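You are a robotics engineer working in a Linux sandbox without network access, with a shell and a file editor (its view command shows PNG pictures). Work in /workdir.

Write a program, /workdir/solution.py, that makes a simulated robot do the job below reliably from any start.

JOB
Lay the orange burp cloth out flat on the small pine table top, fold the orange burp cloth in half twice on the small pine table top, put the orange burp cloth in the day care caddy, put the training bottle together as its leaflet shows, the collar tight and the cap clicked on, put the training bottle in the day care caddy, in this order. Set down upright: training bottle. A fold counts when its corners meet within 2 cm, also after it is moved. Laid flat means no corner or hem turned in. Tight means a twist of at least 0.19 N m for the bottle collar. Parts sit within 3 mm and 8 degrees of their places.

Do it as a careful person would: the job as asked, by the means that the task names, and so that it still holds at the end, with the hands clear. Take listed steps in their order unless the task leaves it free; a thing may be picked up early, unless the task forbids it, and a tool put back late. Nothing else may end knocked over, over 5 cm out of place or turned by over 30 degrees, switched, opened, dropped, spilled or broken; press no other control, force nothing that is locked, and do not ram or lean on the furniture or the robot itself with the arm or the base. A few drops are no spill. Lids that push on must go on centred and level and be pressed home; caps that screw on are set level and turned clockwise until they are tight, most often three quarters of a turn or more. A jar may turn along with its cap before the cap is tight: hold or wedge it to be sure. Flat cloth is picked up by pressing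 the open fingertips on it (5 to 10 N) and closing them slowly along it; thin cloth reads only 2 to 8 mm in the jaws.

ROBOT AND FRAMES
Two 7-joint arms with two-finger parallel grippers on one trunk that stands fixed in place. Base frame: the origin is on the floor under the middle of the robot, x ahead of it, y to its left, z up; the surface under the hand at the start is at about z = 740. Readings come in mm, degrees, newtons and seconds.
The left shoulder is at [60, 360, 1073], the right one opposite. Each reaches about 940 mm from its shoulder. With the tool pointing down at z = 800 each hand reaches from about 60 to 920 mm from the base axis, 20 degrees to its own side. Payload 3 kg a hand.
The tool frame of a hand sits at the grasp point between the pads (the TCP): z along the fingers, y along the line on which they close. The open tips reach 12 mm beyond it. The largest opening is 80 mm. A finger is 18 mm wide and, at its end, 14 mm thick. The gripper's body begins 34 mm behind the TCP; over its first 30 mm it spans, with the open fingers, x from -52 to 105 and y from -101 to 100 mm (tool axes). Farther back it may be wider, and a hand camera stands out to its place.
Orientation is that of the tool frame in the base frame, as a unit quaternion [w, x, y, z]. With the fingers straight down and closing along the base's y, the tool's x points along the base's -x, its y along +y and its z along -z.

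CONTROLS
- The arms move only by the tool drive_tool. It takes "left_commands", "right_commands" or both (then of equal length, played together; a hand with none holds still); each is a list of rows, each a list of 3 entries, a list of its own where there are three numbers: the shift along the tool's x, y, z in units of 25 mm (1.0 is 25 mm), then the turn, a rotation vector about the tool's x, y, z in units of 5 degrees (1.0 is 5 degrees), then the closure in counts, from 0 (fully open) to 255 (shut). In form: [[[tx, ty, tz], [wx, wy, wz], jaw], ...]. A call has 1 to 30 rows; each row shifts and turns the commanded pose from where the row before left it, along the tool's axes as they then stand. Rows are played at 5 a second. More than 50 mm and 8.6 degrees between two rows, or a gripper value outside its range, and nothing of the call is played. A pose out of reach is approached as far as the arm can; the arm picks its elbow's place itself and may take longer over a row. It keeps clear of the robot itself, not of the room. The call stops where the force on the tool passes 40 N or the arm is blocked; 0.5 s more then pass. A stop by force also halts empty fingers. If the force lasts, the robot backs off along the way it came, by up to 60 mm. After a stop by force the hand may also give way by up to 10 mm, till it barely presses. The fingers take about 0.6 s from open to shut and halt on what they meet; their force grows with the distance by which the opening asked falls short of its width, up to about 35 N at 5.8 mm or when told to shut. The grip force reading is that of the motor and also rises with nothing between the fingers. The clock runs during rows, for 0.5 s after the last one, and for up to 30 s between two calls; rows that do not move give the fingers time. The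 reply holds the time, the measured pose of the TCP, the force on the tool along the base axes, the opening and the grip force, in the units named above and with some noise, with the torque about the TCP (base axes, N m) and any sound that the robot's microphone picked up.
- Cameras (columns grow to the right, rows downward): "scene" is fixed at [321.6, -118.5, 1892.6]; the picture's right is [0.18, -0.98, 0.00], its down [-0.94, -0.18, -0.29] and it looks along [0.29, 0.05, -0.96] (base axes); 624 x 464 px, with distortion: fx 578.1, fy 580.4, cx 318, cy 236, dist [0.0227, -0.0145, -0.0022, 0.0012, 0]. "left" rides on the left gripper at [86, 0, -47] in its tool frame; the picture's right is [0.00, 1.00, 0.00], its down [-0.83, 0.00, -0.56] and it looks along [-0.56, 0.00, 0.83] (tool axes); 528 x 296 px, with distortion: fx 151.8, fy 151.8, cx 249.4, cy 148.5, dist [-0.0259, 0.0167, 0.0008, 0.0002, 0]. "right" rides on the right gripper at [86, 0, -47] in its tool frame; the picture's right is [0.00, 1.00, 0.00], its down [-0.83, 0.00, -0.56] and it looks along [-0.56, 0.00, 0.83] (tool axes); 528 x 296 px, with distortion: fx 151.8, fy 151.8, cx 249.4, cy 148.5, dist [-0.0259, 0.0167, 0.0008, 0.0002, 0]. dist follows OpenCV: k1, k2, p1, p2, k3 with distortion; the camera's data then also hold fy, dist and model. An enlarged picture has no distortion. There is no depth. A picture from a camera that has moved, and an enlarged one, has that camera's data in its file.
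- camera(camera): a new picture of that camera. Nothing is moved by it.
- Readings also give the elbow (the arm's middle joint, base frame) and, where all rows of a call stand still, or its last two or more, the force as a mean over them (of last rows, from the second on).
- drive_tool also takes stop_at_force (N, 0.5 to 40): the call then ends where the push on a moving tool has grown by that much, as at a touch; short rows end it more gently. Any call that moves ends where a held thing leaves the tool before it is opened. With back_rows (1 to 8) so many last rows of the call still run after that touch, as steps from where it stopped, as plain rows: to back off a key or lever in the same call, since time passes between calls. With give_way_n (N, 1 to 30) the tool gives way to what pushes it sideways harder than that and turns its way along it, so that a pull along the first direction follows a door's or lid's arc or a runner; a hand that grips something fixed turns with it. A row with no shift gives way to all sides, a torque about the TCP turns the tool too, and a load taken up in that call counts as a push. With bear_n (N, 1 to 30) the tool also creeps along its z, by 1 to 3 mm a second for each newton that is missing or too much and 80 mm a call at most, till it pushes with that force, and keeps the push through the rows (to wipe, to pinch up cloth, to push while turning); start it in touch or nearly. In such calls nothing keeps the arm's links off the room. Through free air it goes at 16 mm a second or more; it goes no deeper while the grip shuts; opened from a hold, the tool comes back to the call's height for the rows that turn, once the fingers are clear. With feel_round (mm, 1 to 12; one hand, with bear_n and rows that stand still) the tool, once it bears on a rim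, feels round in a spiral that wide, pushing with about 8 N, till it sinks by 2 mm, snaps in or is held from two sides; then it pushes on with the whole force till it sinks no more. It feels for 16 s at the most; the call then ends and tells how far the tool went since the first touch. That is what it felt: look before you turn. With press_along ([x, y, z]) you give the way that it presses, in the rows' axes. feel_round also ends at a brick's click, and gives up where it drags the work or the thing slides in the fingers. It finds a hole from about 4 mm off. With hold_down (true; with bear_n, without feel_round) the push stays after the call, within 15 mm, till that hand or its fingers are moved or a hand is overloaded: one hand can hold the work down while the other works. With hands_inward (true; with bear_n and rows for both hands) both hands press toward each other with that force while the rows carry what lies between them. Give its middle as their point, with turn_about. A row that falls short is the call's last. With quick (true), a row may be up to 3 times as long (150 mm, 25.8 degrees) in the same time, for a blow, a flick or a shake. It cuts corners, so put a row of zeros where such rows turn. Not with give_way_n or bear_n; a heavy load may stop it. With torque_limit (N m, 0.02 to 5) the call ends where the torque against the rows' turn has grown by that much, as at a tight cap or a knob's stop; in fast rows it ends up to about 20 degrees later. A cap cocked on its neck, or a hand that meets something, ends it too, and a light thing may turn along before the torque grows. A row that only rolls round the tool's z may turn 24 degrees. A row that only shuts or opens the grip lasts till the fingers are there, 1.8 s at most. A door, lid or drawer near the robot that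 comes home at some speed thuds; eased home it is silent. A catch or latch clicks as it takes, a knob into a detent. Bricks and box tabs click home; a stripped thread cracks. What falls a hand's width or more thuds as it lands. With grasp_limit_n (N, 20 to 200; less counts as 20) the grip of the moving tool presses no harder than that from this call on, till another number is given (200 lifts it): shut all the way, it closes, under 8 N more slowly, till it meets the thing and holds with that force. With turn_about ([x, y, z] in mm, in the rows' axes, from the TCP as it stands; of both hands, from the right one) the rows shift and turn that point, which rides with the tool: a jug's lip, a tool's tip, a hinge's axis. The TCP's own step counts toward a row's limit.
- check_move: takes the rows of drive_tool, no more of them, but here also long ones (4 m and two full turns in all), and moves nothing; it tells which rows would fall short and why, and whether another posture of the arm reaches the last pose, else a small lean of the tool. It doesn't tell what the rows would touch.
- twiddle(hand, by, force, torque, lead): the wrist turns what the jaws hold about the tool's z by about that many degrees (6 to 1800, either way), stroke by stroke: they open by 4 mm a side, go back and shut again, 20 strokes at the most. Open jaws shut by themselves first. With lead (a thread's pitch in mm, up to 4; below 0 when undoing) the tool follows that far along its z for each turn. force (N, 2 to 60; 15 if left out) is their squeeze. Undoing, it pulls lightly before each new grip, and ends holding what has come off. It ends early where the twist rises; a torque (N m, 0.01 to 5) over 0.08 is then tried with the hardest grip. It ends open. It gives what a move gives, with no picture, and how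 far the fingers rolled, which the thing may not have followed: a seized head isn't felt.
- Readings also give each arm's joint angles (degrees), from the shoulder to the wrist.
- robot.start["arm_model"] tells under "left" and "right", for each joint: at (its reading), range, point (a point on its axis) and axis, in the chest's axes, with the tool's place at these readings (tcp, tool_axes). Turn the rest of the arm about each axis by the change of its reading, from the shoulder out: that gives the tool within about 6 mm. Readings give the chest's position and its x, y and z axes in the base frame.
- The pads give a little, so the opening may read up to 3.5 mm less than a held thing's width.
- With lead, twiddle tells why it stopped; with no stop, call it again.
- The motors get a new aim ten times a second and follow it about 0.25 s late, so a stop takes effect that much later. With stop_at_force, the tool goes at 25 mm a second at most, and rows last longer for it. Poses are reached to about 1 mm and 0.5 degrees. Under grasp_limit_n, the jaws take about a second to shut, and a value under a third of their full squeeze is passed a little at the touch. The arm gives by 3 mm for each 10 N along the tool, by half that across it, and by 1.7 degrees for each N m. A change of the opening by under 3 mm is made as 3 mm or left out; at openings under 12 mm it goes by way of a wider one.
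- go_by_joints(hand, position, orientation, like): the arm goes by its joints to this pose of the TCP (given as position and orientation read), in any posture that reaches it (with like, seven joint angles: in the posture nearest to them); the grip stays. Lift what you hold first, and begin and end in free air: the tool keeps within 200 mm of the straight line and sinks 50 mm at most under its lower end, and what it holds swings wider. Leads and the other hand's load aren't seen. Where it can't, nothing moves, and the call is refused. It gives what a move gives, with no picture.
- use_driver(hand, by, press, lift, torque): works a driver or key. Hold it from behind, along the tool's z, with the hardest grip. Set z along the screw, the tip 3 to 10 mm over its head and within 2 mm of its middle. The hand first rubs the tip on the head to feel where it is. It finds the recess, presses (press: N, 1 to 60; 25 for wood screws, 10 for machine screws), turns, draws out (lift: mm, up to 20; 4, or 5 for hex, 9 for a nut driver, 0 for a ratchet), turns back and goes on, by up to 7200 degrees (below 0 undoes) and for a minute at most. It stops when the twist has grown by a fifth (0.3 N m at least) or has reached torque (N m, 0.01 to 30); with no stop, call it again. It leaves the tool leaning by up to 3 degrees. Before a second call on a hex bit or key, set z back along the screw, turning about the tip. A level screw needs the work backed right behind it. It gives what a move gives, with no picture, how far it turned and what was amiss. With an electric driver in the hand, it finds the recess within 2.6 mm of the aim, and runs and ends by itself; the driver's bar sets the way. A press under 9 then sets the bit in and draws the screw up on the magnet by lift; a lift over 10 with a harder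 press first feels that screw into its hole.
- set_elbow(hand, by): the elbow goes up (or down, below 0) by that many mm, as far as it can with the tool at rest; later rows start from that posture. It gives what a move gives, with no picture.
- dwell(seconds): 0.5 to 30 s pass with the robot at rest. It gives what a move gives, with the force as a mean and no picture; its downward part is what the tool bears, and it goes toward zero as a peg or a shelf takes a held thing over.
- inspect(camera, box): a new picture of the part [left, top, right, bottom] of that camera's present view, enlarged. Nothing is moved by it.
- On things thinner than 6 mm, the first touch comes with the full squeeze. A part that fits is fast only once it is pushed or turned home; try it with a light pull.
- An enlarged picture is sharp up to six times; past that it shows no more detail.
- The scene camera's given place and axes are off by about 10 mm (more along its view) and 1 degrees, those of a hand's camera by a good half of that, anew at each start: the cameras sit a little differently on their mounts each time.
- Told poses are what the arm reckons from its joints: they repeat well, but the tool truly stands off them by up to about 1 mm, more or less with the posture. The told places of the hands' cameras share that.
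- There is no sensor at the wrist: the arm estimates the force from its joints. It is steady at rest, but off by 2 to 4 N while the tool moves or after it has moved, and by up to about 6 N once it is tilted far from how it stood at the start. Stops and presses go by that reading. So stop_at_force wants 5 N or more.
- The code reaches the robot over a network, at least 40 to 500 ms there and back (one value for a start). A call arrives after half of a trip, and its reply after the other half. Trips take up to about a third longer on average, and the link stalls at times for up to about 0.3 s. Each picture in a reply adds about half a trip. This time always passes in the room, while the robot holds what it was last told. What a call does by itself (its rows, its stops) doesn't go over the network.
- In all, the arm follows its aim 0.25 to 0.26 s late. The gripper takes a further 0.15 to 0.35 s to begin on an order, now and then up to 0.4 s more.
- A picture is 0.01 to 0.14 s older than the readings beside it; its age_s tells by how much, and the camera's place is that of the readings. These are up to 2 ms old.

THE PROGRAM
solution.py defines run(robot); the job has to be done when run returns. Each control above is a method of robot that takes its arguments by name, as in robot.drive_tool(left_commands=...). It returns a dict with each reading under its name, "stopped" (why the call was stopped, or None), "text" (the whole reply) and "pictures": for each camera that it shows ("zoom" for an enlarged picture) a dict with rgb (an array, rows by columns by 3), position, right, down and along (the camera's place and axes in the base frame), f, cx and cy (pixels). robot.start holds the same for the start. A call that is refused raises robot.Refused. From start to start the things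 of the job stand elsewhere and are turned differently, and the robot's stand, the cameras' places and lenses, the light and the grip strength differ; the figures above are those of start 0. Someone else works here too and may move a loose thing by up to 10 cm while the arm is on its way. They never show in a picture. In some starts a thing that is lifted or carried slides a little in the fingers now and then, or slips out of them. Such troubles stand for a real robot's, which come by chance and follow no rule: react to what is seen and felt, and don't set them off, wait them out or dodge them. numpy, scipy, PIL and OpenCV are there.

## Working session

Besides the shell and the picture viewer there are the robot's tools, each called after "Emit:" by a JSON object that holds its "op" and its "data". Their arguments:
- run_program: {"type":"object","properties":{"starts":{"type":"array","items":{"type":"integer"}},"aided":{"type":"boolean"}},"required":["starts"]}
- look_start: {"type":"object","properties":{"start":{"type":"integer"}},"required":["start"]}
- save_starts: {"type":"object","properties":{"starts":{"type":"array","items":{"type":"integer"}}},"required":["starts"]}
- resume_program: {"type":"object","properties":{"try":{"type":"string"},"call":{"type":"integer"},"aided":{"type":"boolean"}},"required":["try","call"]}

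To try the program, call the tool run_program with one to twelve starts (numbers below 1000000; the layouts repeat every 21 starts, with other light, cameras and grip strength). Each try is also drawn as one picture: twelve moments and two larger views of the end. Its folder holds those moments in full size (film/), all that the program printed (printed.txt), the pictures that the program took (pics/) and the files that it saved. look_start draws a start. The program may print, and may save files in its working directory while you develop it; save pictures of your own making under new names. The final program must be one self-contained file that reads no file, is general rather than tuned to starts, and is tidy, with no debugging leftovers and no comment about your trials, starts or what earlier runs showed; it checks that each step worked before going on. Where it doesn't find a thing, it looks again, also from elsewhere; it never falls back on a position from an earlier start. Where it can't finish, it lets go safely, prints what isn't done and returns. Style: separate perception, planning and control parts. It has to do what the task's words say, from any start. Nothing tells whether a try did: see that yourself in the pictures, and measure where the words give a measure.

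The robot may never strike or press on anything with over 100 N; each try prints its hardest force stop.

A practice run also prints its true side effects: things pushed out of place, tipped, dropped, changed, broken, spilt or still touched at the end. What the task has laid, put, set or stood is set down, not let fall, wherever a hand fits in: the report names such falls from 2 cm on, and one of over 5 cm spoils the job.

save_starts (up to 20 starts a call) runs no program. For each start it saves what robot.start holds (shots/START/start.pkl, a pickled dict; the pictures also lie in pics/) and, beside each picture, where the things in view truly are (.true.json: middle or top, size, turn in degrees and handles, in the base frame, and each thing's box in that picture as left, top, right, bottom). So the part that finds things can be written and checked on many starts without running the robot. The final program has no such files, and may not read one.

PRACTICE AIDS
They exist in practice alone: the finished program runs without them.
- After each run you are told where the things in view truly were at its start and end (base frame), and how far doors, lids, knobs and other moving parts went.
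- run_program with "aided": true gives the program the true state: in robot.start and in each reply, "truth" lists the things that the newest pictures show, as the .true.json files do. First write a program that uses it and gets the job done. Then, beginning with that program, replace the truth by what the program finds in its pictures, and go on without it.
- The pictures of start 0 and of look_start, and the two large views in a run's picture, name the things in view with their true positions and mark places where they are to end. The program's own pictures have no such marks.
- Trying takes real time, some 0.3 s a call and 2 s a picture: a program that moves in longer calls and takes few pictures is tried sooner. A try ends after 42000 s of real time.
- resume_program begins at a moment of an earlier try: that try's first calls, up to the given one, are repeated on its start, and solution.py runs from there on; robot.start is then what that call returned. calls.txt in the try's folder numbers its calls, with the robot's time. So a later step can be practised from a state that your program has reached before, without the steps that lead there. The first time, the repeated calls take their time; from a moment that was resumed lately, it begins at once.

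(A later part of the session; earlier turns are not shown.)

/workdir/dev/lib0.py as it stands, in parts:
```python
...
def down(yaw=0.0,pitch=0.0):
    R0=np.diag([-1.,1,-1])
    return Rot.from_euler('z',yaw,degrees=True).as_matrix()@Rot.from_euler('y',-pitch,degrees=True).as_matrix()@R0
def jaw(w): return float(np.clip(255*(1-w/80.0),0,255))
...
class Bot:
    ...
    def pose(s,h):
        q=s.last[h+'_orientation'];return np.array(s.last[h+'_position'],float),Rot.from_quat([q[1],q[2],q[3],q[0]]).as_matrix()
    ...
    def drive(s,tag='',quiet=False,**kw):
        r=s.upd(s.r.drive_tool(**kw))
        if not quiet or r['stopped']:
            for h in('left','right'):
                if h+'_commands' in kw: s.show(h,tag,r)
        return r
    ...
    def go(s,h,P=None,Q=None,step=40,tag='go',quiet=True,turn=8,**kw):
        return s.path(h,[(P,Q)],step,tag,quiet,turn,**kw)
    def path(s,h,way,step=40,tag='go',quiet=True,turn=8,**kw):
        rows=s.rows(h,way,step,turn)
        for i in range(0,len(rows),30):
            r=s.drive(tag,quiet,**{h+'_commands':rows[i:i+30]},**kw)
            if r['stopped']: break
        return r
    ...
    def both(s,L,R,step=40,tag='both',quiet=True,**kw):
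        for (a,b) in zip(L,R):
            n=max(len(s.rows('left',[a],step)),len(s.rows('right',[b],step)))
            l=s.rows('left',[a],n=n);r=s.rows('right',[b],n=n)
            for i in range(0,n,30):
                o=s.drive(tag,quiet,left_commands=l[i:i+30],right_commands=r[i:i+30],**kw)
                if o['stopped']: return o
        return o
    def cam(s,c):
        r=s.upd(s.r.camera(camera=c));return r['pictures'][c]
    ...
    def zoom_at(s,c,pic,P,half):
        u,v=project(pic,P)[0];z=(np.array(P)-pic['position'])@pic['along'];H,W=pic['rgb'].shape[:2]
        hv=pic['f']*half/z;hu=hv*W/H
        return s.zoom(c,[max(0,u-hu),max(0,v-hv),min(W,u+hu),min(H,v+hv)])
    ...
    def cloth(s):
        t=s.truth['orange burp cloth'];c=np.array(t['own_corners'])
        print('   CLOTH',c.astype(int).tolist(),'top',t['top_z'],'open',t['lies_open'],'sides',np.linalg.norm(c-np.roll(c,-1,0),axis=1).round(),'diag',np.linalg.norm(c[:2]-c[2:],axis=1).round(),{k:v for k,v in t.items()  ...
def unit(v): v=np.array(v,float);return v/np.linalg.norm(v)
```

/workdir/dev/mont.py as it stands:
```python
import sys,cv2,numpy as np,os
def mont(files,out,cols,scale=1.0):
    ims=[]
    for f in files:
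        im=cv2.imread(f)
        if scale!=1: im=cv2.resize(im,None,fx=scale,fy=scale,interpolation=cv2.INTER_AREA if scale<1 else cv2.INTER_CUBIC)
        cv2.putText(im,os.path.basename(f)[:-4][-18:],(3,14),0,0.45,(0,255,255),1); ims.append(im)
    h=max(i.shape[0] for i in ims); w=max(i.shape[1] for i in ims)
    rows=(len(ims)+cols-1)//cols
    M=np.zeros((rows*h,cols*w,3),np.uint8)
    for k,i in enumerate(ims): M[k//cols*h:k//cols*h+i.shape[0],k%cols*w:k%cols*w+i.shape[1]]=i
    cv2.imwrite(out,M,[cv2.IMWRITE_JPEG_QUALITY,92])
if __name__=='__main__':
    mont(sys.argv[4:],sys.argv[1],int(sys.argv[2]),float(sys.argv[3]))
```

Emit:
{"op": "run_program", "data": {"starts": [19], "aided": true}}

```text
start 19: the program ran to its end; ended at 23 s after 21 calls; force stops 0; side effects: none; picture: runs/008_start19/film.png
truly, at the start (base frame, mm): orange burp cloth middle [588.0, -46.0, 751.0], its own corners [[495.0, -147.0, 741.0], [732.0, -209.0, 746.0], [683.0, 58.0, 741.0], [444.0, 118.0, 743.0]], 60% lying open; small pine table top top [710.0, -82.0, 740.0], turned 90.0 degrees; day caddy top [570.0, -395.0, 744.0], turned -90.0 degrees; training bottle middle [528.0, 190.0, 789.0], turned -166.0 degrees; name band middle [654.0, 95.0, 749.0], turned 82.0 degrees; handle ring middle [398.0, 199.0, 757.0], turned -121.0 degrees; air vent middle [493.0, 342.0, 751.0], turned -48.0 degrees; bottle nipple middle [623.0, 209.0, 758.0], turned -128.0 degrees; bottle collar middle [608.0, 298.0, 752.0], turned 83.0 degrees; travel cap middle [765.0, 359.0, 761.0], turned 167.0 degrees; day care caddy middle [570.0, -395.0, 770.0], turned -90.0 degrees; lemon bar middle [500.0, 483.0, 754.0], turned -89.0 degrees; chocolate chip blondie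 middle [610.0, 483.0, 754.0], turned -93.0 degrees; small baking sheet middle [555.0, 520.0, 746.0], turned -90.0 degrees; fudge brownie middle [500.0, 558.0, 754.0], turned -87.0 degrees; raspberry bar middle [610.0, 558.0, 754.0], turned -91.0 degrees
truly, at the end (base frame, mm): orange burp cloth middle [537.0, -105.0, 741.0], its own corners [[381.0, -273.0, 741.0], [651.0, -310.0, 741.0], [686.0, 55.0, 741.0], [420.0, 97.0, 741.0]], 97% lying open; small pine table top top [710.0, -82.0, 740.0], turned 90.0 degrees; day caddy top [563.0, -435.0, 744.0], turned -79.0 degrees; training bottle middle [528.0, 190.0, 789.0], turned -166.0 degrees; name band middle [654.0, 95.0, 749.0], turned 82.0 degrees; handle ring middle [398.0, 199.0, 757.0], turned -121.0 degrees; air vent middle [493.0, 342.0, 751.0], turned -48.0 degrees; bottle nipple middle [623.0, 209.0, 758.0], turned -128.0 degrees; bottle collar middle [608.0, 298.0, 752.0], turned 83.0 degrees; travel cap middle [765.0, 359.0, 761.0], turned 167.0 degrees; bottle leaflet middle [945.0, -6.0, 873.0], turned -90.0 degrees; day care caddy middle [563.0, -435.0, 770.0], turned -79.0 degrees
1.1] T=[-0.09, 0.04, -0.14] w=0.0 g=27.9 
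[3.2 /3] both right p=[511.2, -128.6, 949.3] F=[-0.8, -0.6, -0.6] T=[0.07, -0.11, -0.02] w=0.0 g=27.1 
[4.8 /5] both left p=[666.0, 38.8, 789.3] F=[0.3, 1.6, 1.5] T=[-0.33, 0.16, 0.15] w=0.0 g=28.2 
[4.8 /5] both right p=[512.2, -127.9, 789.7] F=[-1.2, -0.7, -1.4] T=[0.03, -0.21, -0.01] w=0.0 g=28.1 
[7.8 /9] go left p=[666.2, 39.6, 754.5] F=[-1.1, 0.7, 1.7] T=[0.03, -0.05, 0.12] w=0.0 g=28.1 ["stopped in row 11 (left hand): the force on the tool changed by as much as was asked; the commanded pose now lies on the row's line, as far along as the tool got"]
[10.7 /17] go right p=[512.3, -128.1, 753.4] F=[-1.0, -0.6, 0.8] T=[0.18, -0.06, 0.09] w=0.0 g=28.0 ["stopped in row 12 (right hand): the force on the tool changed by as much as was asked; the commanded pose now lies on the row's line, as far along as the tool got"]
   CLOTH [[496, -147, 740], [732, -209, 746], [684, 57, 740], [445, 118, 742]] top 775.0 open 0.6 sides [244. 270. 247. 270.] diag [277. 435.] {}
[12.2 /22] hold left p=[667.1, 39.2, 754.3] F=[-1.9, 2.0, 6.9] T=[-0.09, -0.05, -0.18] w=0.0 g=27.5 
[13.8 /27] drag right p=[490.0, -153.1, 753.4] F=[0.9, 0.4, 4.1] T=[0.04, 0.12, 0.07] w=0.0 g=28.1 
   CLOTH [[473, -172, 740], [735, -208, 746], [685, 57, 740], [445, 118, 742]] top 775.0 open 0.65 sides [265. 270. 248. 291.] diag [312. 436.] {}
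[15.7 /34] drag right p=[466.6, -178.2, 753.6] F=[0.7, -0.9, 5.8] T=[0.3, -0.04, 0.04] w=0.0 g=28.4 
   CLOTH [[450, -197, 740], [721, -230, 741], [685, 57, 740], [445, 118, 742]] top 775.0 open 0.73 sides [273. 289. 248. 315.] diag [346. 444.] {}
[17.5 /40] drag right p=[442.8, -204.4, 753.6] F=[1.0, -0.1, 5.5] T=[0.15, 0.0, 0.06] w=0.0 g=28.0 
   CLOTH [[426, -223, 740], [698, -258, 741], [685, 57, 740], [445, 118, 741]] top 775.0 open 0.82 sides [274. 315. 248. 342.] diag [381. 453.] {}
[19.3 /47] drag right p=[419.5, -230.1, 753.4] F=[1.2, 1.9, 6.5] T=[-0.01, 0.05, 0.13] w=0.0 g=27.3 
   CLOTH [[403, -249, 740], [675, -282, 741], [685, 57, 740], [442, 121, 741]] top 771.0 open 0.9 sides [274. 339. 251. 372.] diag [416. 466.] {}
[21.1 /54] drag right p=[396.2, -255.1, 753.5] F=[1.1, 1.3, 5.0] T=[0.05, -0.05, 0.06] w=0.0 g=28.2 
   CLOTH [[379, -274, 740], [652, -310, 741], [685, 57, 740], [420, 97, 741]] top 746.0 open 0.97 sides [275. 368. 268. 373.] diag [451. 468.] {}
   CLOTH [[381, -273, 741], [651, -310, 741], [686, 55, 741], [420, 97, 741]] top 746.0 open 0.97 sides [273. 367. 269. 372.] diag [448. 468.] {}
```

```bash
cd /workdir; d=$(ls -d runs/* | tail -1); echo $d; cut -c1-260 $d/printed.txt; python3 dev/mont.py view/a.jpg 3 0.8 $(ls $d/pics/*.png | grep -v 000_ | sed -n '1,2p;4p;6,11p')
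```

```text
runs/008_start19
   CLOTH [[495, -147, 741], [732, -209, 746], [683, 58, 741], [444, 118, 743]] top 776.0 open 0.6 sides [245. 272. 246. 270.] diag [278. 436.] {}
   CLOTH [[495, -147, 741], [732, -209, 746], [683, 58, 741], [444, 118, 743]] top 776.0 open 0.6 sides [245. 272. 246. 270.] diag [278. 436.] {}
[3.2 /3] both left p=[666.2, 39.0, 950.8] F=[-0.5, 0.5, 1.1] T=[-0.09, 0.04, -0.14] w=0.0 g=27.9 
[3.2 /3] both right p=[511.2, -128.6, 949.3] F=[-0.8, -0.6, -0.6] T=[0.07, -0.11, -0.02] w=0.0 g=27.1 
[4.8 /5] both left p=[666.0, 38.8, 789.3] F=[0.3, 1.6, 1.5] T=[-0.33, 0.16, 0.15] w=0.0 g=28.2 
[4.8 /5] both right p=[512.2, -127.9, 789.7] F=[-1.2, -0.7, -1.4] T=[0.03, -0.21, -0.01] w=0.0 g=28.1 
[7.8 /9] go left p=[666.2, 39.6, 754.5] F=[-1.1, 0.7, 1.7] T=[0.03, -0.05, 0.12] w=0.0 g=28.1 ["stopped in row 11 (left hand): the force on the tool changed by as much as was asked; the commanded pose now lies on the row's line, as far along as the tool got"]
[10.7 /17] go right p=[512.3, -128.1, 753.4] F=[-1.0, -0.6, 0.8] T=[0.18, -0.06, 0.09] w=0.0 g=28.0 ["stopped in row 12 (right hand): the force on the tool changed by as much as was asked; the commanded pose now lies on the row's line, as far along as the tool
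   CLOTH [[496, -147, 740], [732, -209, 746], [684, 57, 740], [445, 118, 742]] top 775.0 open 0.6 sides [244. 270. 247. 270.] diag [277. 435.] {}
[12.2 /22] hold left p=[667.1, 39.2, 754.3] F=[-1.9, 2.0, 6.9] T=[-0.09, -0.05, -0.18] w=0.0 g=27.5 
[13.8 /27] drag right p=[490.0, -153.1, 753.4] F=[0.9, 0.4, 4.1] T=[0.04, 0.12, 0.07] w=0.0 g=28.1 
   CLOTH [[473, -172, 740], [735, -208, 746], [685, 57, 740], [445, 118, 742]] top 775.0 open 0.65 sides [265. 270. 248. 291.] diag [312. 436.] {}
[15.7 /34] drag right p=[466.6, -178.2, 753.6] F=[0.7, -0.9, 5.8] T=[0.3, -0.04, 0.04] w=0.0 g=28.4 
   CLOTH [[450, -197, 740], [721, -230, 741], [685, 57, 740], [445, 118, 742]] top 775.0 open 0.73 sides [273. 289. 248. 315.] diag [346. 444.] {}
[17.5 /40] drag right p=[442.8, -204.4, 753.6] F=[1.0, -0.1, 5.5] T=[0.15, 0.0, 0.06] w=0.0 g=28.0 
   CLOTH [[426, -223, 740], [698, -258, 741], [685, 57, 740], [445, 118, 741]] top 775.0 open 0.82 sides [274. 315. 248. 342.] diag [381. 453.] {}
[19.3 /47] drag right p=[419.5, -230.1, 753.4] F=[1.2, 1.9, 6.5] T=[-0.01, 0.05, 0.13] w=0.0 g=27.3 
   CLOTH [[403, -249, 740], [675, -282, 741], [685, 57, 740], [442, 121, 741]] top 771.0 open 0.9 sides [274. 339. 251. 372.] diag [416. 466.] {}
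[21.1 /54] drag right p=[396.2, -255.1, 753.5] F=[1.1, 1.3, 5.0] T=[0.05, -0.05, 0.06] w=0.0 g=28.2 
   CLOTH [[379, -274, 740], [652, -310, 741], [685, 57, 740], [420, 97, 741]] top 746.0 open 0.97 sides [275. 368. 268. 373.] diag [451. 468.] {}
   CLOTH [[381, -273, 741], [651, -310, 741], [686, 55, 741], [420, 97, 741]] top 746.0 open 0.97 sides [273. 367. 269. 372.] diag [448. 468.] {}
```

View /workdir/view/a.jpg

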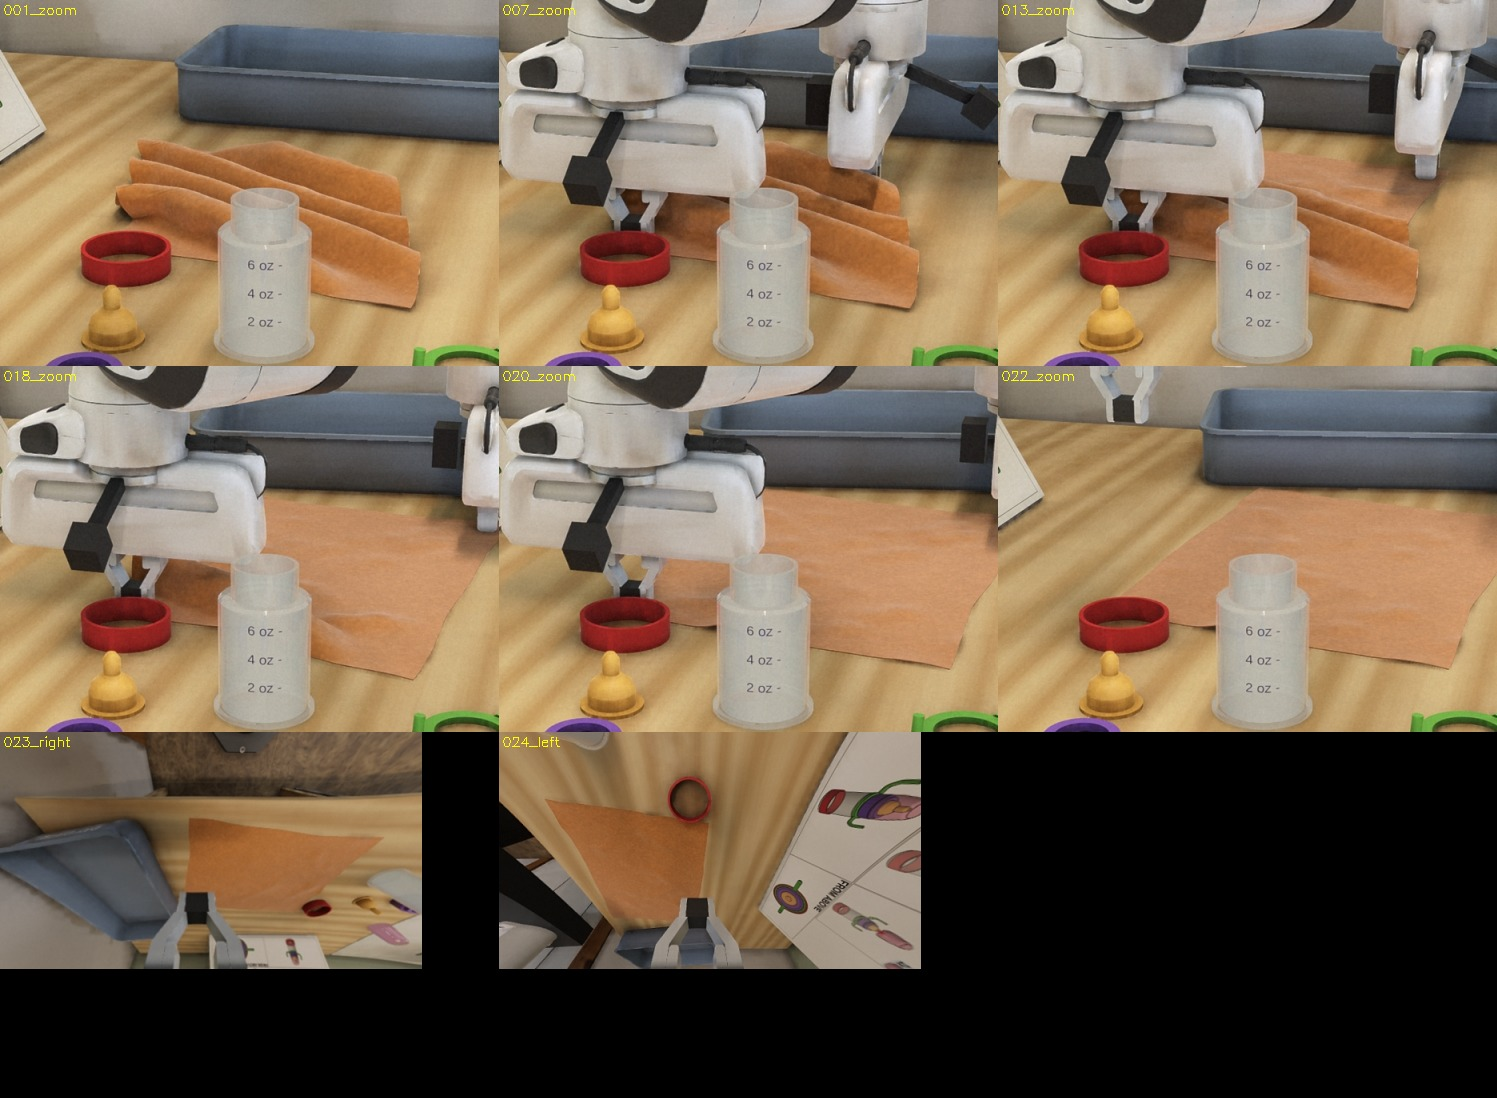

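```bash
cd /workdir; cat runs/008_start19/calls.txt | tail -5 | tr '\n' ';'; cat >> dev/lib0.py <<'E'
def _multi(s,ways,jaws=None,tag='multi',quiet=True,**kw):
    """ways: hand -> list of (P,R), one per row"""
    rows={}
    for h,way in ways.items():
        p,R=s.pose(h);out=[]
        for i,(P,Q) in enumerate(way):
            P=p if P is None else np.array(P,float);Q=R if Q is None else Q
            if jaws is not None: s.jaw[h]=jaw(jaws[i])
            out.append([(R.T@(P-p)/25).tolist(),(np.degrees(Rot.from_matrix(R.T@Q).as_rotvec())/5).tolist(),s.jaw[h]]);p,R=P,Q
        rows[h]=out
    n=len(out)
    for i in range(0,n,30):
        r=s.drive(tag,quiet,**{h+'_commands':v[i:i+30] for h,v in rows.items()},**kw)
        if r['stopped']: break
    return r
Bot.multi=_multi
E
cat > solution.py <<'E'
import sys; sys.path.insert(0,'/workdir/dev')
from lib0 import *
def run(robot):
    b=Bot(robot); sc=b.cam('scene')
    c=b.cloth()[:,:2]; u=unit(c[1]-c[0]+c[2]-c[3]); v=np.array([-u[1],u[0]]); yaw=np.degrees(np.arctan2(u[1],u[0]))
    def snap(P=None,hf=150): b.zoom_at('scene',sc,[*c.mean(0),790] if P is None else P,hf); b.cloth()
    W=30
    P={'right':c[0]+12*u+35*v,'left':c[3]+12*u-35*v}; sg={'right':1,'left':-1}
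    b.jaw={'left':jaw(W),'right':jaw(W)}
    for z in (900,775):
        b.both([([*P['left'],z],down(yaw))],[([*P['right'],z],down(yaw))],quiet=False)
    for h in P: b.go(h,[*P[h],745],None,4,stop_at_force=6,quiet=False)
    snap([*P['left'],760],50); b.cam('left')
    n=10
    b.multi({h:[(b.pose(h)[0]+[*(sg[h]*v*W/2*min(1,(i+1)/n)),0],None) for i in range(n+3)] for h in P},[W*max(0,1-(i+1)/n) for i in range(n+3)],quiet=False,bear_n=7)
    snap([*P['left'],760],50); b.cam('left')
    p0={h:b.pose(h)[0] for h in P}
    L=270-24
    def arc(t): return np.array([*(u*L*(1-np.cos(t))/2),np.sin(t)*L/2*0.85+12*t/np.pi])
    T=np.linspace(0,np.pi,25)
    for seg in (T[1:5],T[5:13],T[13:21],T[21:]):
        b.multi({h:[(p0[h]+arc(t),down(yaw)) for t in seg] for h in P},quiet=False); snap()
    b.cam('left')
    b.multi({h:[(b.pose(h)[0]-[*(sg[h]*v*W/2*min(1,(i+1)/5)),0],None) for i in range(7)] for h in P},[W*min(1,(i+1)/5) for i in range(7)],quiet=False)
    snap()
    b.both([(b.pose('left')[0]+[0,0,150],None)],[(b.pose('right')[0]+[0,0,150],None)]); snap()
    b.cam('right');b.cam('left')
E
```

```text
17 21.3 s inspect;18 22.8 s drive_tool;19 22.9 s inspect;20 23.1 s camera;21 23.2 s camera;
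```

Emit:
{"op": "resume_program", "data": {"try": "008_start19", "call": 21, "aided": true}}

```text
start 19: the program ran to its end; ended at 50 s after 25 calls; force stops 1, the hardest at 62 N; side effects: none; picture: runs/009_start19/film.png
truly, at the start (base frame, mm): orange burp cloth middle [588.0, -46.0, 751.0], its own corners [[495.0, -147.0, 741.0], [732.0, -209.0, 746.0], [683.0, 58.0, 741.0], [444.0, 118.0, 743.0]], 60% lying open; small pine table top top [710.0, -82.0, 740.0], turned 90.0 degrees; day caddy top [570.0, -395.0, 744.0], turned -90.0 degrees; training bottle middle [528.0, 190.0, 789.0], turned -166.0 degrees; name band middle [654.0, 95.0, 749.0], turned 82.0 degrees; handle ring middle [398.0, 199.0, 757.0], turned -121.0 degrees; air vent middle [493.0, 342.0, 751.0], turned -48.0 degrees; bottle nipple middle [623.0, 209.0, 758.0], turned -128.0 degrees; bottle collar middle [608.0, 298.0, 752.0], turned 83.0 degrees; travel cap middle [765.0, 359.0, 761.0], turned 167.0 degrees; day care caddy middle [570.0, -395.0, 770.0], turned -90.0 degrees; lemon bar middle [500.0, 483.0, 754.0], turned -89.0 degrees; chocolate chip blondie middle [610.0, 483.0, 754.0], turned -93.0 degrees; small baking sheet middle [555.0, 520.0, 746.0], turned -90.0 degrees; fudge brownie middle [500.0, 558.0, 754.0], turned -87.0 degrees; raspberry bar middle [610.0, 558.0, 754.0], turned -91.0 degrees
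truly, at the end (base frame, mm): orange burp cloth middle [576.0, -140.0, 747.0], its own corners [[620.0, -290.0, 763.0], [639.0, -312.0, 741.0], [655.0, 52.0, 741.0], [408.0, -60.0, 741.0]], 58% lying open; small pine table top top [710.0, -82.0, 740.0], turned 90.0 degrees; day caddy top [563.0, -438.0, 744.0], turned -80.0 degrees; training bottle middle [528.0, 190.0, 789.0], turned -166.0 degrees; name band middle [654.0, 95.0, 749.0], turned 82.0 degrees; handle ring middle [398.0, 199.0, 757.0], turned -121.0 degrees; air vent middle [493.0, 342.0, 751.0], turned -48.0 degrees; bottle nipple middle [623.0, 209.0, 758.0], turned -128.0 degrees; bottle collar middle [608.0, 298.0, 752.0], turned 83.0 degrees; travel cap middle [765.0, 359.0, 761.0], turned 167.0 degrees; day care caddy middle [563.0, -438.0, 770.0], turned -80.0 degrees; bottle leaflet middle [945.0, -6.0, 873.0], turned -90.0 degrees
stop); the commanded pose is now the measured one']
   CLOTH [[381, -233, 741], [638, -314, 741], [686, 53, 741], [417, 87, 741]] top 758.0 open 0.94 sides [269. 370. 271. 322.] diag [418. 458.] {}
[38.4 /34] multi left p=[441.5, 43.8, 808.2] F=[0.1, 1.0, 0.6] T=[-0.25, -0.08, 0.05] w=0.0 g=28.7 ['stops so far: 1, the hardest at 62 N']
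[38.4 /34] multi right p=[416.7, -227.2, 807.5] F=[-0.6, -0.6, -1.0] T=[0.11, -0.14, 0.06] w=1.8 g=33.8 ['stops so far: 1, the hardest at 62 N']
   CLOTH [[400, -230, 784], [638, -314, 741], [686, 53, 741], [418, 88, 741]] top 807.0 open 0.92 sides [256. 370. 270. 321.] diag [405. 458.] {}
[40.8 /42] multi left p=[546.0, 27.5, 865.4] F=[0.1, 0.4, 1.1] T=[-0.08, -0.02, 0.11] w=0.0 g=28.0 ['stops so far: 1, the hardest at 62 N']
[40.8 /42] multi right p=[522.3, -242.8, 864.7] F=[-1.8, -0.6, -0.5] T=[0.04, -0.22, 0.09] w=1.8 g=34.1 ['stops so far: 1, the hardest at 62 N']
   CLOTH [[507, -246, 841], [638, -314, 741], [668, 53, 741], [393, 25, 742]] top 864.0 open 0.73 sides [178. 368. 276. 310.] diag [354. 418.] {}
[43.2 /49] multi left p=[651.1, 12.9, 816.7] F=[0.6, 0.1, 0.9] T=[0.0, 0.02, 0.01] w=0.0 g=28.4 ['stops so far: 1, the hardest at 62 N']
[43.2 /49] multi right p=[626.9, -257.7, 815.5] F=[-1.6, -0.9, -0.4] T=[0.11, -0.17, 0.06] w=1.8 g=33.4 ['stops so far: 1, the hardest at 62 N']
   CLOTH [[612, -263, 792], [638, -314, 741], [657, 52, 741], [402, -48, 741]] top 815.0 open 0.6 sides [ 77. 366. 274. 305.] diag [322. 356.] {}
[44.9 /55] multi left p=[667.9, 10.1, 766.9] F=[0.5, 0.8, 0.8] T=[-0.15, -0.13, 0.1] w=0.0 g=27.6 ['stops so far: 1, the hardest at 62 N']
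[44.9 /55] multi right p=[644.4, -260.5, 765.5] F=[-0.3, -1.5, -0.5] T=[0.07, -0.07, 0.11] w=1.8 g=33.8 ['stops so far: 1, the hardest at 62 N']
   CLOTH [[627, -270, 749], [638, -314, 741], [655, 52, 741], [407, -58, 741]] top 774.0 open 0.58 sides [ 46. 366. 271. 306.] diag [323. 345.] {}
[47.2 /64] multi left p=[670.1, 25.0, 766.6] F=[-0.2, 0.3, 0.9] T=[-0.06, -0.08, -0.03] w=29.8 g=0.2 ['stops so far: 1, the hardest at 62 N']
[47.2 /64] multi right p=[641.8, -275.8, 765.6] F=[-1.3, -1.2, -1.6] T=[0.13, -0.16, 0.08] w=30.2 g=0.1 ['stops so far: 1, the hardest at 62 N']
   CLOTH [[617, -289, 758], [639, -312, 741], [655, 52, 741], [408, -60, 741]] top 774.0 open 0.58 sides [ 36. 364. 271. 311.] diag [344. 342.] {}
   CLOTH [[620, -290, 763], [639, -312, 741], [655, 52, 741], [408, -60, 741]] top 774.0 open 0.58 sides [ 36. 364. 271. 314.] diag [344. 342.] {}
```

```bash
cd /workdir; d=$(ls -d runs/* | tail -1); echo $d; cut -c1-200 $d/printed.txt; python3 dev/mont.py view/a.jpg 4 0.75 $(ls $d/pics/*.png | tail -13)
```

```text
runs/009_start19
   CLOTH [[381, -273, 741], [651, -310, 741], [686, 55, 741], [420, 97, 741]] top 746.0 open 0.97 sides [273. 367. 269. 372.] diag [448. 468.] {}
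[26.4 /3] both left p=[426.6, 60.2, 900.6] F=[-0.1, 0.5, 2.1] T=[-0.14, -0.04, -0.06] w=30.0 g=0.0 
[26.4 /3] both right p=[397.8, -240.0, 900.1] F=[-1.4, -1.0, -1.0] T=[0.08, -0.2, 0.14] w=30.0 g=0.0 
[28.0 /4] both left p=[426.0, 61.3, 774.5] F=[0.0, 0.5, 0.4] T=[-0.09, -0.13, 0.11] w=30.0 g=0.0 
[28.0 /4] both right p=[398.6, -239.4, 774.9] F=[-0.9, -1.1, -1.0] T=[0.15, -0.2, 0.03] w=30.0 g=0.0 
[30.2 /7] go right p=[398.3, -239.5, 753.6] F=[-0.1, -0.7, 1.0] T=[0.11, -0.09, 0.04] w=30.0 g=0.0 ["stopped in row 8 (right hand): the force on the tool changed by as much as was asked; the commanded
[32.9 /14] go left p=[427.4, 59.9, 754.3] F=[0.2, 0.2, 2.6] T=[-0.13, 0.1, 0.04] w=30.0 g=0.1 ["stopped in row 8 (left hand): the force on the tool changed by as much as was asked; the commanded pose 
   CLOTH [[381, -272, 740], [651, -310, 741], [686, 55, 741], [420, 97, 741]] top 745.0 open 0.97 sides [273. 367. 269. 371.] diag [447. 468.] {}
[36.5 /26] multi left p=[424.4, 46.0, 754.4] F=[-0.5, -0.3, 1.4] T=[-0.05, 0.1, 0.15] w=2.0 g=0.0 ['stops so far: 1, the hardest at 62 N', 'stopped in row 13 (right hand): the force on the tool passed
[36.5 /26] multi right p=[400.5, -224.5, 753.6] F=[-3.9, -3.1, 18.5] T=[0.11, 0.09, 0.11] w=1.8 g=34.3 ['stops so far: 1, the hardest at 62 N', 'stopped in row 13 (right hand): the force on the tool p
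   CLOTH [[381, -233, 741], [638, -314, 741], [686, 53, 741], [417, 87, 741]] top 758.0 open 0.94 sides [269. 370. 271. 322.] diag [418. 458.] {}
[38.4 /34] multi left p=[441.5, 43.8, 808.2] F=[0.1, 1.0, 0.6] T=[-0.25, -0.08, 0.05] w=0.0 g=28.7 ['stops so far: 1, the hardest at 62 N']
[38.4 /34] multi right p=[416.7, -227.2, 807.5] F=[-0.6, -0.6, -1.0] T=[0.11, -0.14, 0.06] w=1.8 g=33.8 ['stops so far: 1, the hardest at 62 N']
   CLOTH [[400, -230, 784], [638, -314, 741], [686, 53, 741], [418, 88, 741]] top 807.0 open 0.92 sides [256. 370. 270. 321.] diag [405. 458.] {}
[40.8 /42] multi left p=[546.0, 27.5, 865.4] F=[0.1, 0.4, 1.1] T=[-0.08, -0.02, 0.11] w=0.0 g=28.0 ['stops so far: 1, the hardest at 62 N']
[40.8 /42] multi right p=[522.3, -242.8, 864.7] F=[-1.8, -0.6, -0.5] T=[0.04, -0.22, 0.09] w=1.8 g=34.1 ['stops so far: 1, the hardest at 62 N']
   CLOTH [[507, -246, 841], [638, -314, 741], [668, 53, 741], [393, 25, 742]] top 864.0 open 0.73 sides [178. 368. 276. 310.] diag [354. 418.] {}
[43.2 /49] multi left p=[651.1, 12.9, 816.7] F=[0.6, 0.1, 0.9] T=[0.0, 0.02, 0.01] w=0.0 g=28.4 ['stops so far: 1, the hardest at 62 N']
[43.2 /49] multi right p=[626.9, -257.7, 815.5] F=[-1.6, -0.9, -0.4] T=[0.11, -0.17, 0.06] w=1.8 g=33.4 ['stops so far: 1, the hardest at 62 N']
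   CLOTH [[612, -263, 792], [638, -314, 741], [657, 52, 741], [402, -48, 741]] top 815.0 open 0.6 sides [ 77. 366. 274. 305.] diag [322. 356.] {}
[44.9 /55] multi left p=[667.9, 10.1, 766.9] F=[0.5, 0.8, 0.8] T=[-0.15, -0.13, 0.1] w=0.0 g=27.6 ['stops so far: 1, the hardest at 62 N']
[44.9 /55] multi right p=[644.4, -260.5, 765.5] F=[-0.3, -1.5, -0.5] T=[0.07, -0.07, 0.11] w=1.8 g=33.8 ['stops so far: 1, the hardest at 62 N']
   CLOTH [[627, -270, 749], [638, -314, 741], [655, 52, 741], [407, -58, 741]] top 774.0 open 0.58 sides [ 46. 366. 271. 306.] diag [323. 345.] {}
[47.2 /64] multi left p=[670.1, 25.0, 766.6] F=[-0.2, 0.3, 0.9] T=[-0.06, -0.08, -0.03] w=29.8 g=0.2 ['stops so far: 1, the hardest at 62 N']
[47.2 /64] multi right p=[641.8, -275.8, 765.6] F=[-1.3, -1.2, -1.6] T=[0.13, -0.16, 0.08] w=30.2 g=0.1 ['stops so far: 1, the hardest at 62 N']
   CLOTH [[617, -289, 758], [639, -312, 741], [655, 52, 741], [408, -60, 741]] top 774.0 open 0.58 sides [ 36. 364. 271. 311.] diag [344. 342.] {}
   CLOTH [[620, -290, 763], [639, -312, 741], [655, 52, 741], [408, -60, 741]] top 774.0 open 0.58 sides [ 36. 364. 271. 314.] diag [344. 342.] {}
```

View /workdir/view/a.jpg

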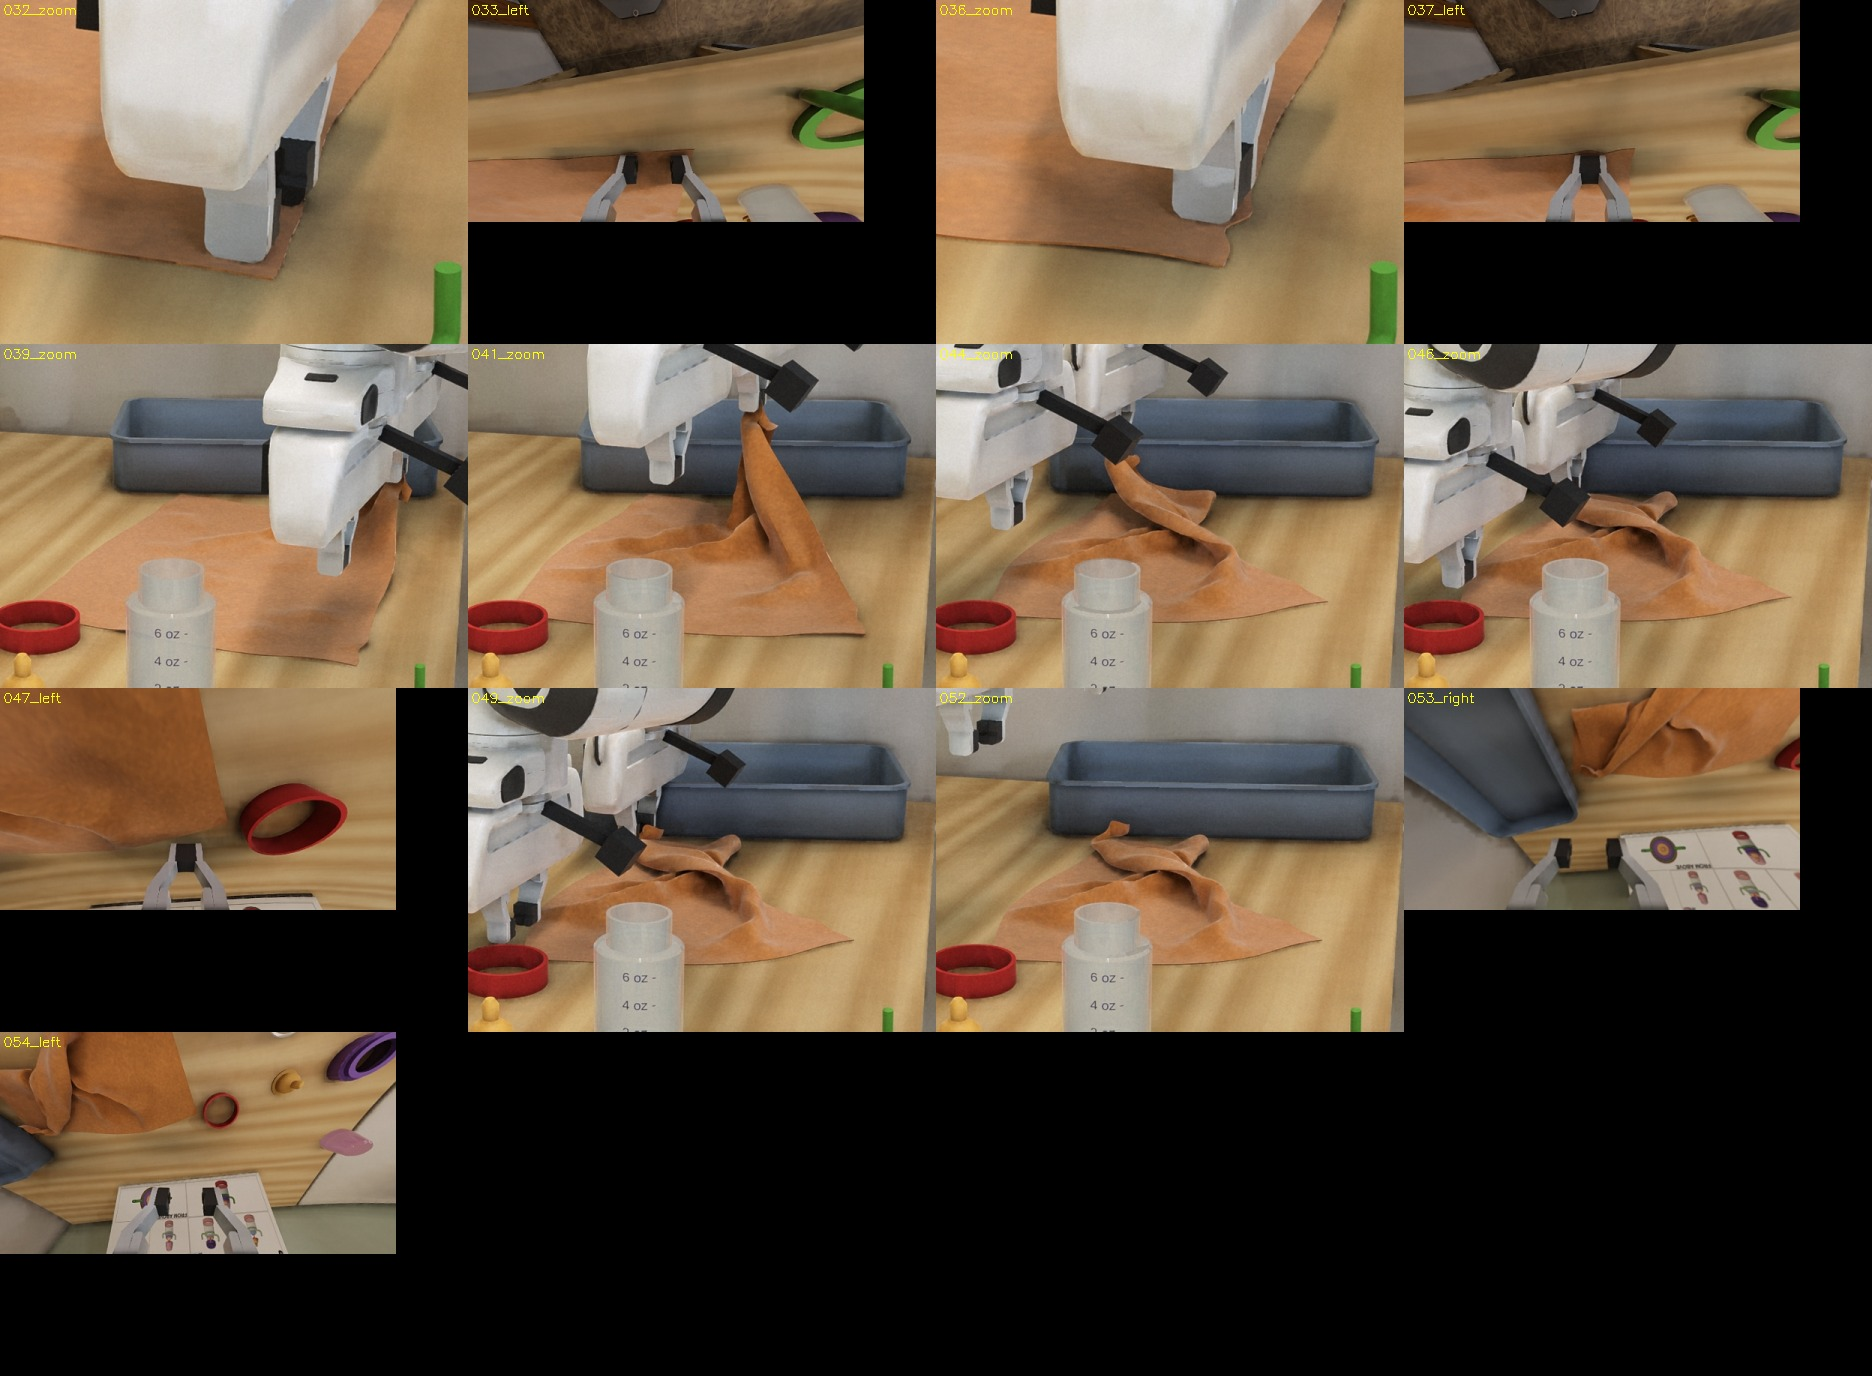

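```bash
cd /workdir; cat > solution.py <<'E'
import sys; sys.path.insert(0,'/workdir/dev')
from lib0 import *
def run(robot):
    b=Bot(robot); sc=b.cam('scene')
    c=b.cloth()[:,:2]; u=unit(c[1]-c[0]+c[2]-c[3]); v=np.array([-u[1],u[0]]); yaw=np.degrees(np.arctan2(u[1],u[0]))
    def snap(P=None,hf=150): b.zoom_at('scene',sc,[*c.mean(0),790] if P is None else P,hf); b.cloth()
    W=20; a=5+W/2; s=13
    P={'right':c[0]+a*u+s*v,'left':c[3]+a*u-s*v}; Y={'right':yaw-90,'left':yaw+90}
    b.jaw={'left':jaw(W),'right':jaw(W)}
    for z in (900,765):
        b.both([([*P['left'],z],down(Y['left']))],[([*P['right'],z],down(Y['right']))],quiet=False,step=25)
    for h in P:
        b.drive('bear',**{h+'_commands':[[[0,0,0],[0,0,0],jaw(W)]]*8},bear_n=7)
        b.drive('shut',**{h+'_commands':[[[0,0,0],[0,0,0],jaw(w)] for w in (14,7,0,0)]},bear_n=7); b.jaw[h]=255
    snap([*P['left'],760],40)
    p0={h:b.pose(h)[0] for h in P}
    L=270-2*a
    def arc(t): return np.array([*(u*L*(1-np.cos(t))/2),np.sin(t)*L/2*0.85+6*t/np.pi])
    T=np.linspace(0,np.pi,25)
    for seg in (T[1:3],T[3:13],T[13:21],T[21:]):
        b.multi({h:[(p0[h]+arc(t),down(Y[h])) for t in seg] for h in P},quiet=False); snap(*((b.pose('left')[0]-[0,0,10],40) if len(seg)<5 else ()))
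    b.multi({h:[(None,None)]*2 for h in P},[24,24],quiet=False)
    snap(b.pose('left')[0]-[0,0,10],40)
    b.both([(b.pose('left')[0]+[0,0,150],None)],[(b.pose('right')[0]+[0,0,150],None)]); snap()
    b.cam('right');b.cam('left')
E
```

```text
(no output)
```

Emit:
{"op": "resume_program", "data": {"try": "008_start19", "call": 21, "aided": true}}

```text
start 19: the program ran to its end; ended at 57 s after 22 calls; force stops 3, the hardest at 61 N; side effects: none; picture: runs/010_start19/film.png
truly, at the start (base frame, mm): orange burp cloth middle [588.0, -46.0, 751.0], its own corners [[495.0, -147.0, 741.0], [732.0, -209.0, 746.0], [683.0, 58.0, 741.0], [444.0, 118.0, 743.0]], 60% lying open; small pine table top top [710.0, -82.0, 740.0], turned 90.0 degrees; day caddy top [570.0, -395.0, 744.0], turned -90.0 degrees; training bottle middle [528.0, 190.0, 789.0], turned -166.0 degrees; name band middle [654.0, 95.0, 749.0], turned 82.0 degrees; handle ring middle [398.0, 199.0, 757.0], turned -121.0 degrees; air vent middle [493.0, 342.0, 751.0], turned -48.0 degrees; bottle nipple middle [623.0, 209.0, 758.0], turned -128.0 degrees; bottle collar middle [608.0, 298.0, 752.0], turned 83.0 degrees; travel cap middle [765.0, 359.0, 761.0], turned 167.0 degrees; day care caddy middle [570.0, -395.0, 770.0], turned -90.0 degrees; lemon bar middle [500.0, 483.0, 754.0], turned -89.0 degrees; chocolate chip blondie middle [610.0, 483.0, 754.0], turned -93.0 degrees; small baking sheet middle [555.0, 520.0, 746.0], turned -90.0 degrees; fudge brownie middle [500.0, 558.0, 754.0], turned -87.0 degrees; raspberry bar middle [610.0, 558.0, 754.0], turned -91.0 degrees
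truly, at the end (base frame, mm): orange burp cloth middle [536.0, -105.0, 741.0], its own corners [[378.0, -273.0, 741.0], [648.0, -311.0, 741.0], [686.0, 55.0, 741.0], [419.0, 97.0, 741.0]], 98% lying open; small pine table top top [710.0, -82.0, 740.0], turned 90.0 degrees; day caddy top [565.0, -437.0, 744.0], turned -80.0 degrees; training bottle middle [528.0, 190.0, 789.0], turned -166.0 degrees; name band middle [654.0, 95.0, 749.0], turned 82.0 degrees; handle ring middle [398.0, 199.0, 757.0], turned -121.0 degrees; air vent middle [493.0, 342.0, 751.0], turned -48.0 degrees; bottle nipple middle [623.0, 209.0, 758.0], turned -128.0 degrees; bottle collar middle [608.0, 298.0, 752.0], turned 83.0 degrees; travel cap middle [765.0, 359.0, 761.0], turned 167.0 degrees; day care caddy middle [565.0, -437.0, 770.0], turned -80.0 degrees; bottle leaflet middle [945.0, -6.0, 873.0], turned -90.0 degrees
 61 N']
[46.5 /46] multi right p=[403.7, -262.3, 780.5] F=[-1.1, -1.9, -0.8] T=[0.23, -0.11, -0.03] w=0.0 g=20.0 ['stops so far: 2, the hardest at 61 N']
   CLOTH [[378, -273, 741], [648, -311, 741], [686, 55, 741], [419, 97, 741]] top 744.0 open 0.98 sides [273. 368. 270. 372.] diag [450. 468.] {}
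[49.3 /49] multi left p=[551.4, 64.8, 859.1] F=[-0.2, -0.1, 1.0] T=[-0.08, -0.07, 0.06] w=0.0 g=18.7 ['stops so far: 2, the hardest at 61 N']
[49.3 /49] multi right p=[518.3, -278.8, 859.2] F=[0.6, -0.6, -1.2] T=[0.05, 0.03, -0.01] w=0.0 g=19.7 ['stops so far: 2, the hardest at 61 N']
   CLOTH [[378, -273, 741], [648, -311, 741], [686, 55, 741], [419, 97, 741]] top 744.0 open 0.98 sides [273. 368. 270. 372.] diag [450. 468.] {}
[51.8 /51] multi left p=[654.6, 48.6, 810.6] F=[-0.3, 0.1, 1.2] T=[-0.01, -0.1, 0.16] w=0.0 g=18.9 ['stops so far: 2, the hardest at 61 N']
[51.8 /51] multi right p=[621.6, -294.7, 809.7] F=[-0.3, -1.2, -1.4] T=[0.15, -0.04, 0.13] w=0.0 g=20.6 ['stops so far: 2, the hardest at 61 N']
   CLOTH [[378, -273, 741], [648, -311, 741], [686, 55, 741], [419, 97, 741]] top 744.0 open 0.98 sides [273. 368. 270. 372.] diag [450. 468.] {}
[53.5 /54] multi left p=[669.2, 46.8, 766.7] F=[1.1, 1.4, 0.2] T=[-0.21, -0.03, 0.13] w=0.0 g=19.2 ['stops so far: 3, the hardest at 61 N', 'stopped in row 4 (right hand): the force on the tool passed its limit at 45 N (the readings are from after the stop); the commanded pose is now the measured one']
[53.5 /54] multi right p=[636.9, -296.5, 765.6] F=[0.8, -0.6, -0.4] T=[0.07, 0.1, -0.02] w=0.0 g=20.0 ['stops so far: 3, the hardest at 61 N', 'stopped in row 4 (right hand): the force on the tool passed its limit at 45 N (the readings are from after the stop); the commanded pose is now the measured one']
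   CLOTH [[378, -273, 741], [648, -311, 741], [686, 55, 741], [419, 97, 741]] top 744.0 open 0.98 sides [273. 368. 270. 372.] diag [450. 468.] {}
[55.2 /57] multi left p=[669.0, 47.1, 767.0] F=[-0.4, -0.4, 1.4] T=[-0.04, -0.03, 0.25] w=24.0 g=0.1 ['stops so far: 3, the hardest at 61 N']
[55.2 /57] multi right p=[636.4, -296.4, 765.8] F=[-0.3, -0.3, -0.5] T=[0.04, -0.01, -0.03] w=24.0 g=0.0 ['stops so far: 3, the hardest at 61 N']
   CLOTH [[378, -273, 741], [648, -311, 741], [686, 55, 741], [419, 97, 741]] top 744.0 open 0.98 sides [273. 368. 270. 372.] diag [450. 468.] {}
   CLOTH [[378, -273, 741], [648, -311, 741], [686, 55, 741], [419, 97, 741]] top 744.0 open 0.98 sides [273. 368. 270. 372.] diag [450. 468.] {}
```

```bash
cd /workdir; d=$(ls -d runs/* | tail -1); echo $d; cut -c1-160 $d/printed.txt | head -9; python3 dev/mont.py view/a.jpg 3 0.75 $(ls $d/pics/*.png | tail -9)
```

```text
runs/010_start19
   CLOTH [[381, -273, 741], [651, -310, 741], [686, 55, 741], [420, 97, 741]] top 746.0 open 0.97 sides [273. 367. 269. 372.] diag [448. 468.] {}
[28.6 /4] both left p=[432.6, 81.6, 900.1] F=[-0.5, 0.2, 1.1] T=[-0.02, -0.09, 0.12] w=20.0 g=0.1 
[28.6 /4] both right p=[397.9, -263.3, 900.9] F=[-0.3, -1.6, 0.2] T=[0.1, -0.07, 0.05] w=20.0 g=0.0 
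[30.7 /6] both left p=[432.4, 81.7, 765.1] F=[0.2, 1.2, 1.9] T=[-0.18, -0.1, 0.0] w=20.0 g=0.0 
[30.7 /6] both right p=[397.9, -262.6, 765.2] F=[-1.4, -0.6, 0.2] T=[0.07, -0.2, 0.05] w=20.0 g=0.1 
[32.9 /10] bear right p=[400.1, -261.8, 754.1] F=[1.3, -0.1, 0.3] T=[0.06, 0.05, 0.07] w=20.0 g=0.0 ['stops so far: 1, the hardest at 61 N', 'stopped in row 8 (
[34.4 /13] shut right p=[399.8, -261.8, 753.6] F=[-0.8, -1.7, 1.2] T=[0.18, -0.16, 0.1] w=6.0 g=0.1 ['stops so far: 2, the hardest at 61 N', 'stopped in row 2 (
[36.7 /19] bear left p=[432.9, 81.9, 755.8] F=[-0.1, 0.0, 2.0] T=[-0.11, -0.04, 0.16] w=20.0 g=0.0 ['stops so far: 2, the hardest at 61 N']
[44.7 /42] shut left p=[432.8, 82.0, 754.0] F=[1.5, 0.0, 7.0] T=[-0.09, -0.07, -0.02] w=0.0 g=18.8 ['stops so far: 2, the hardest at 61 N']
```

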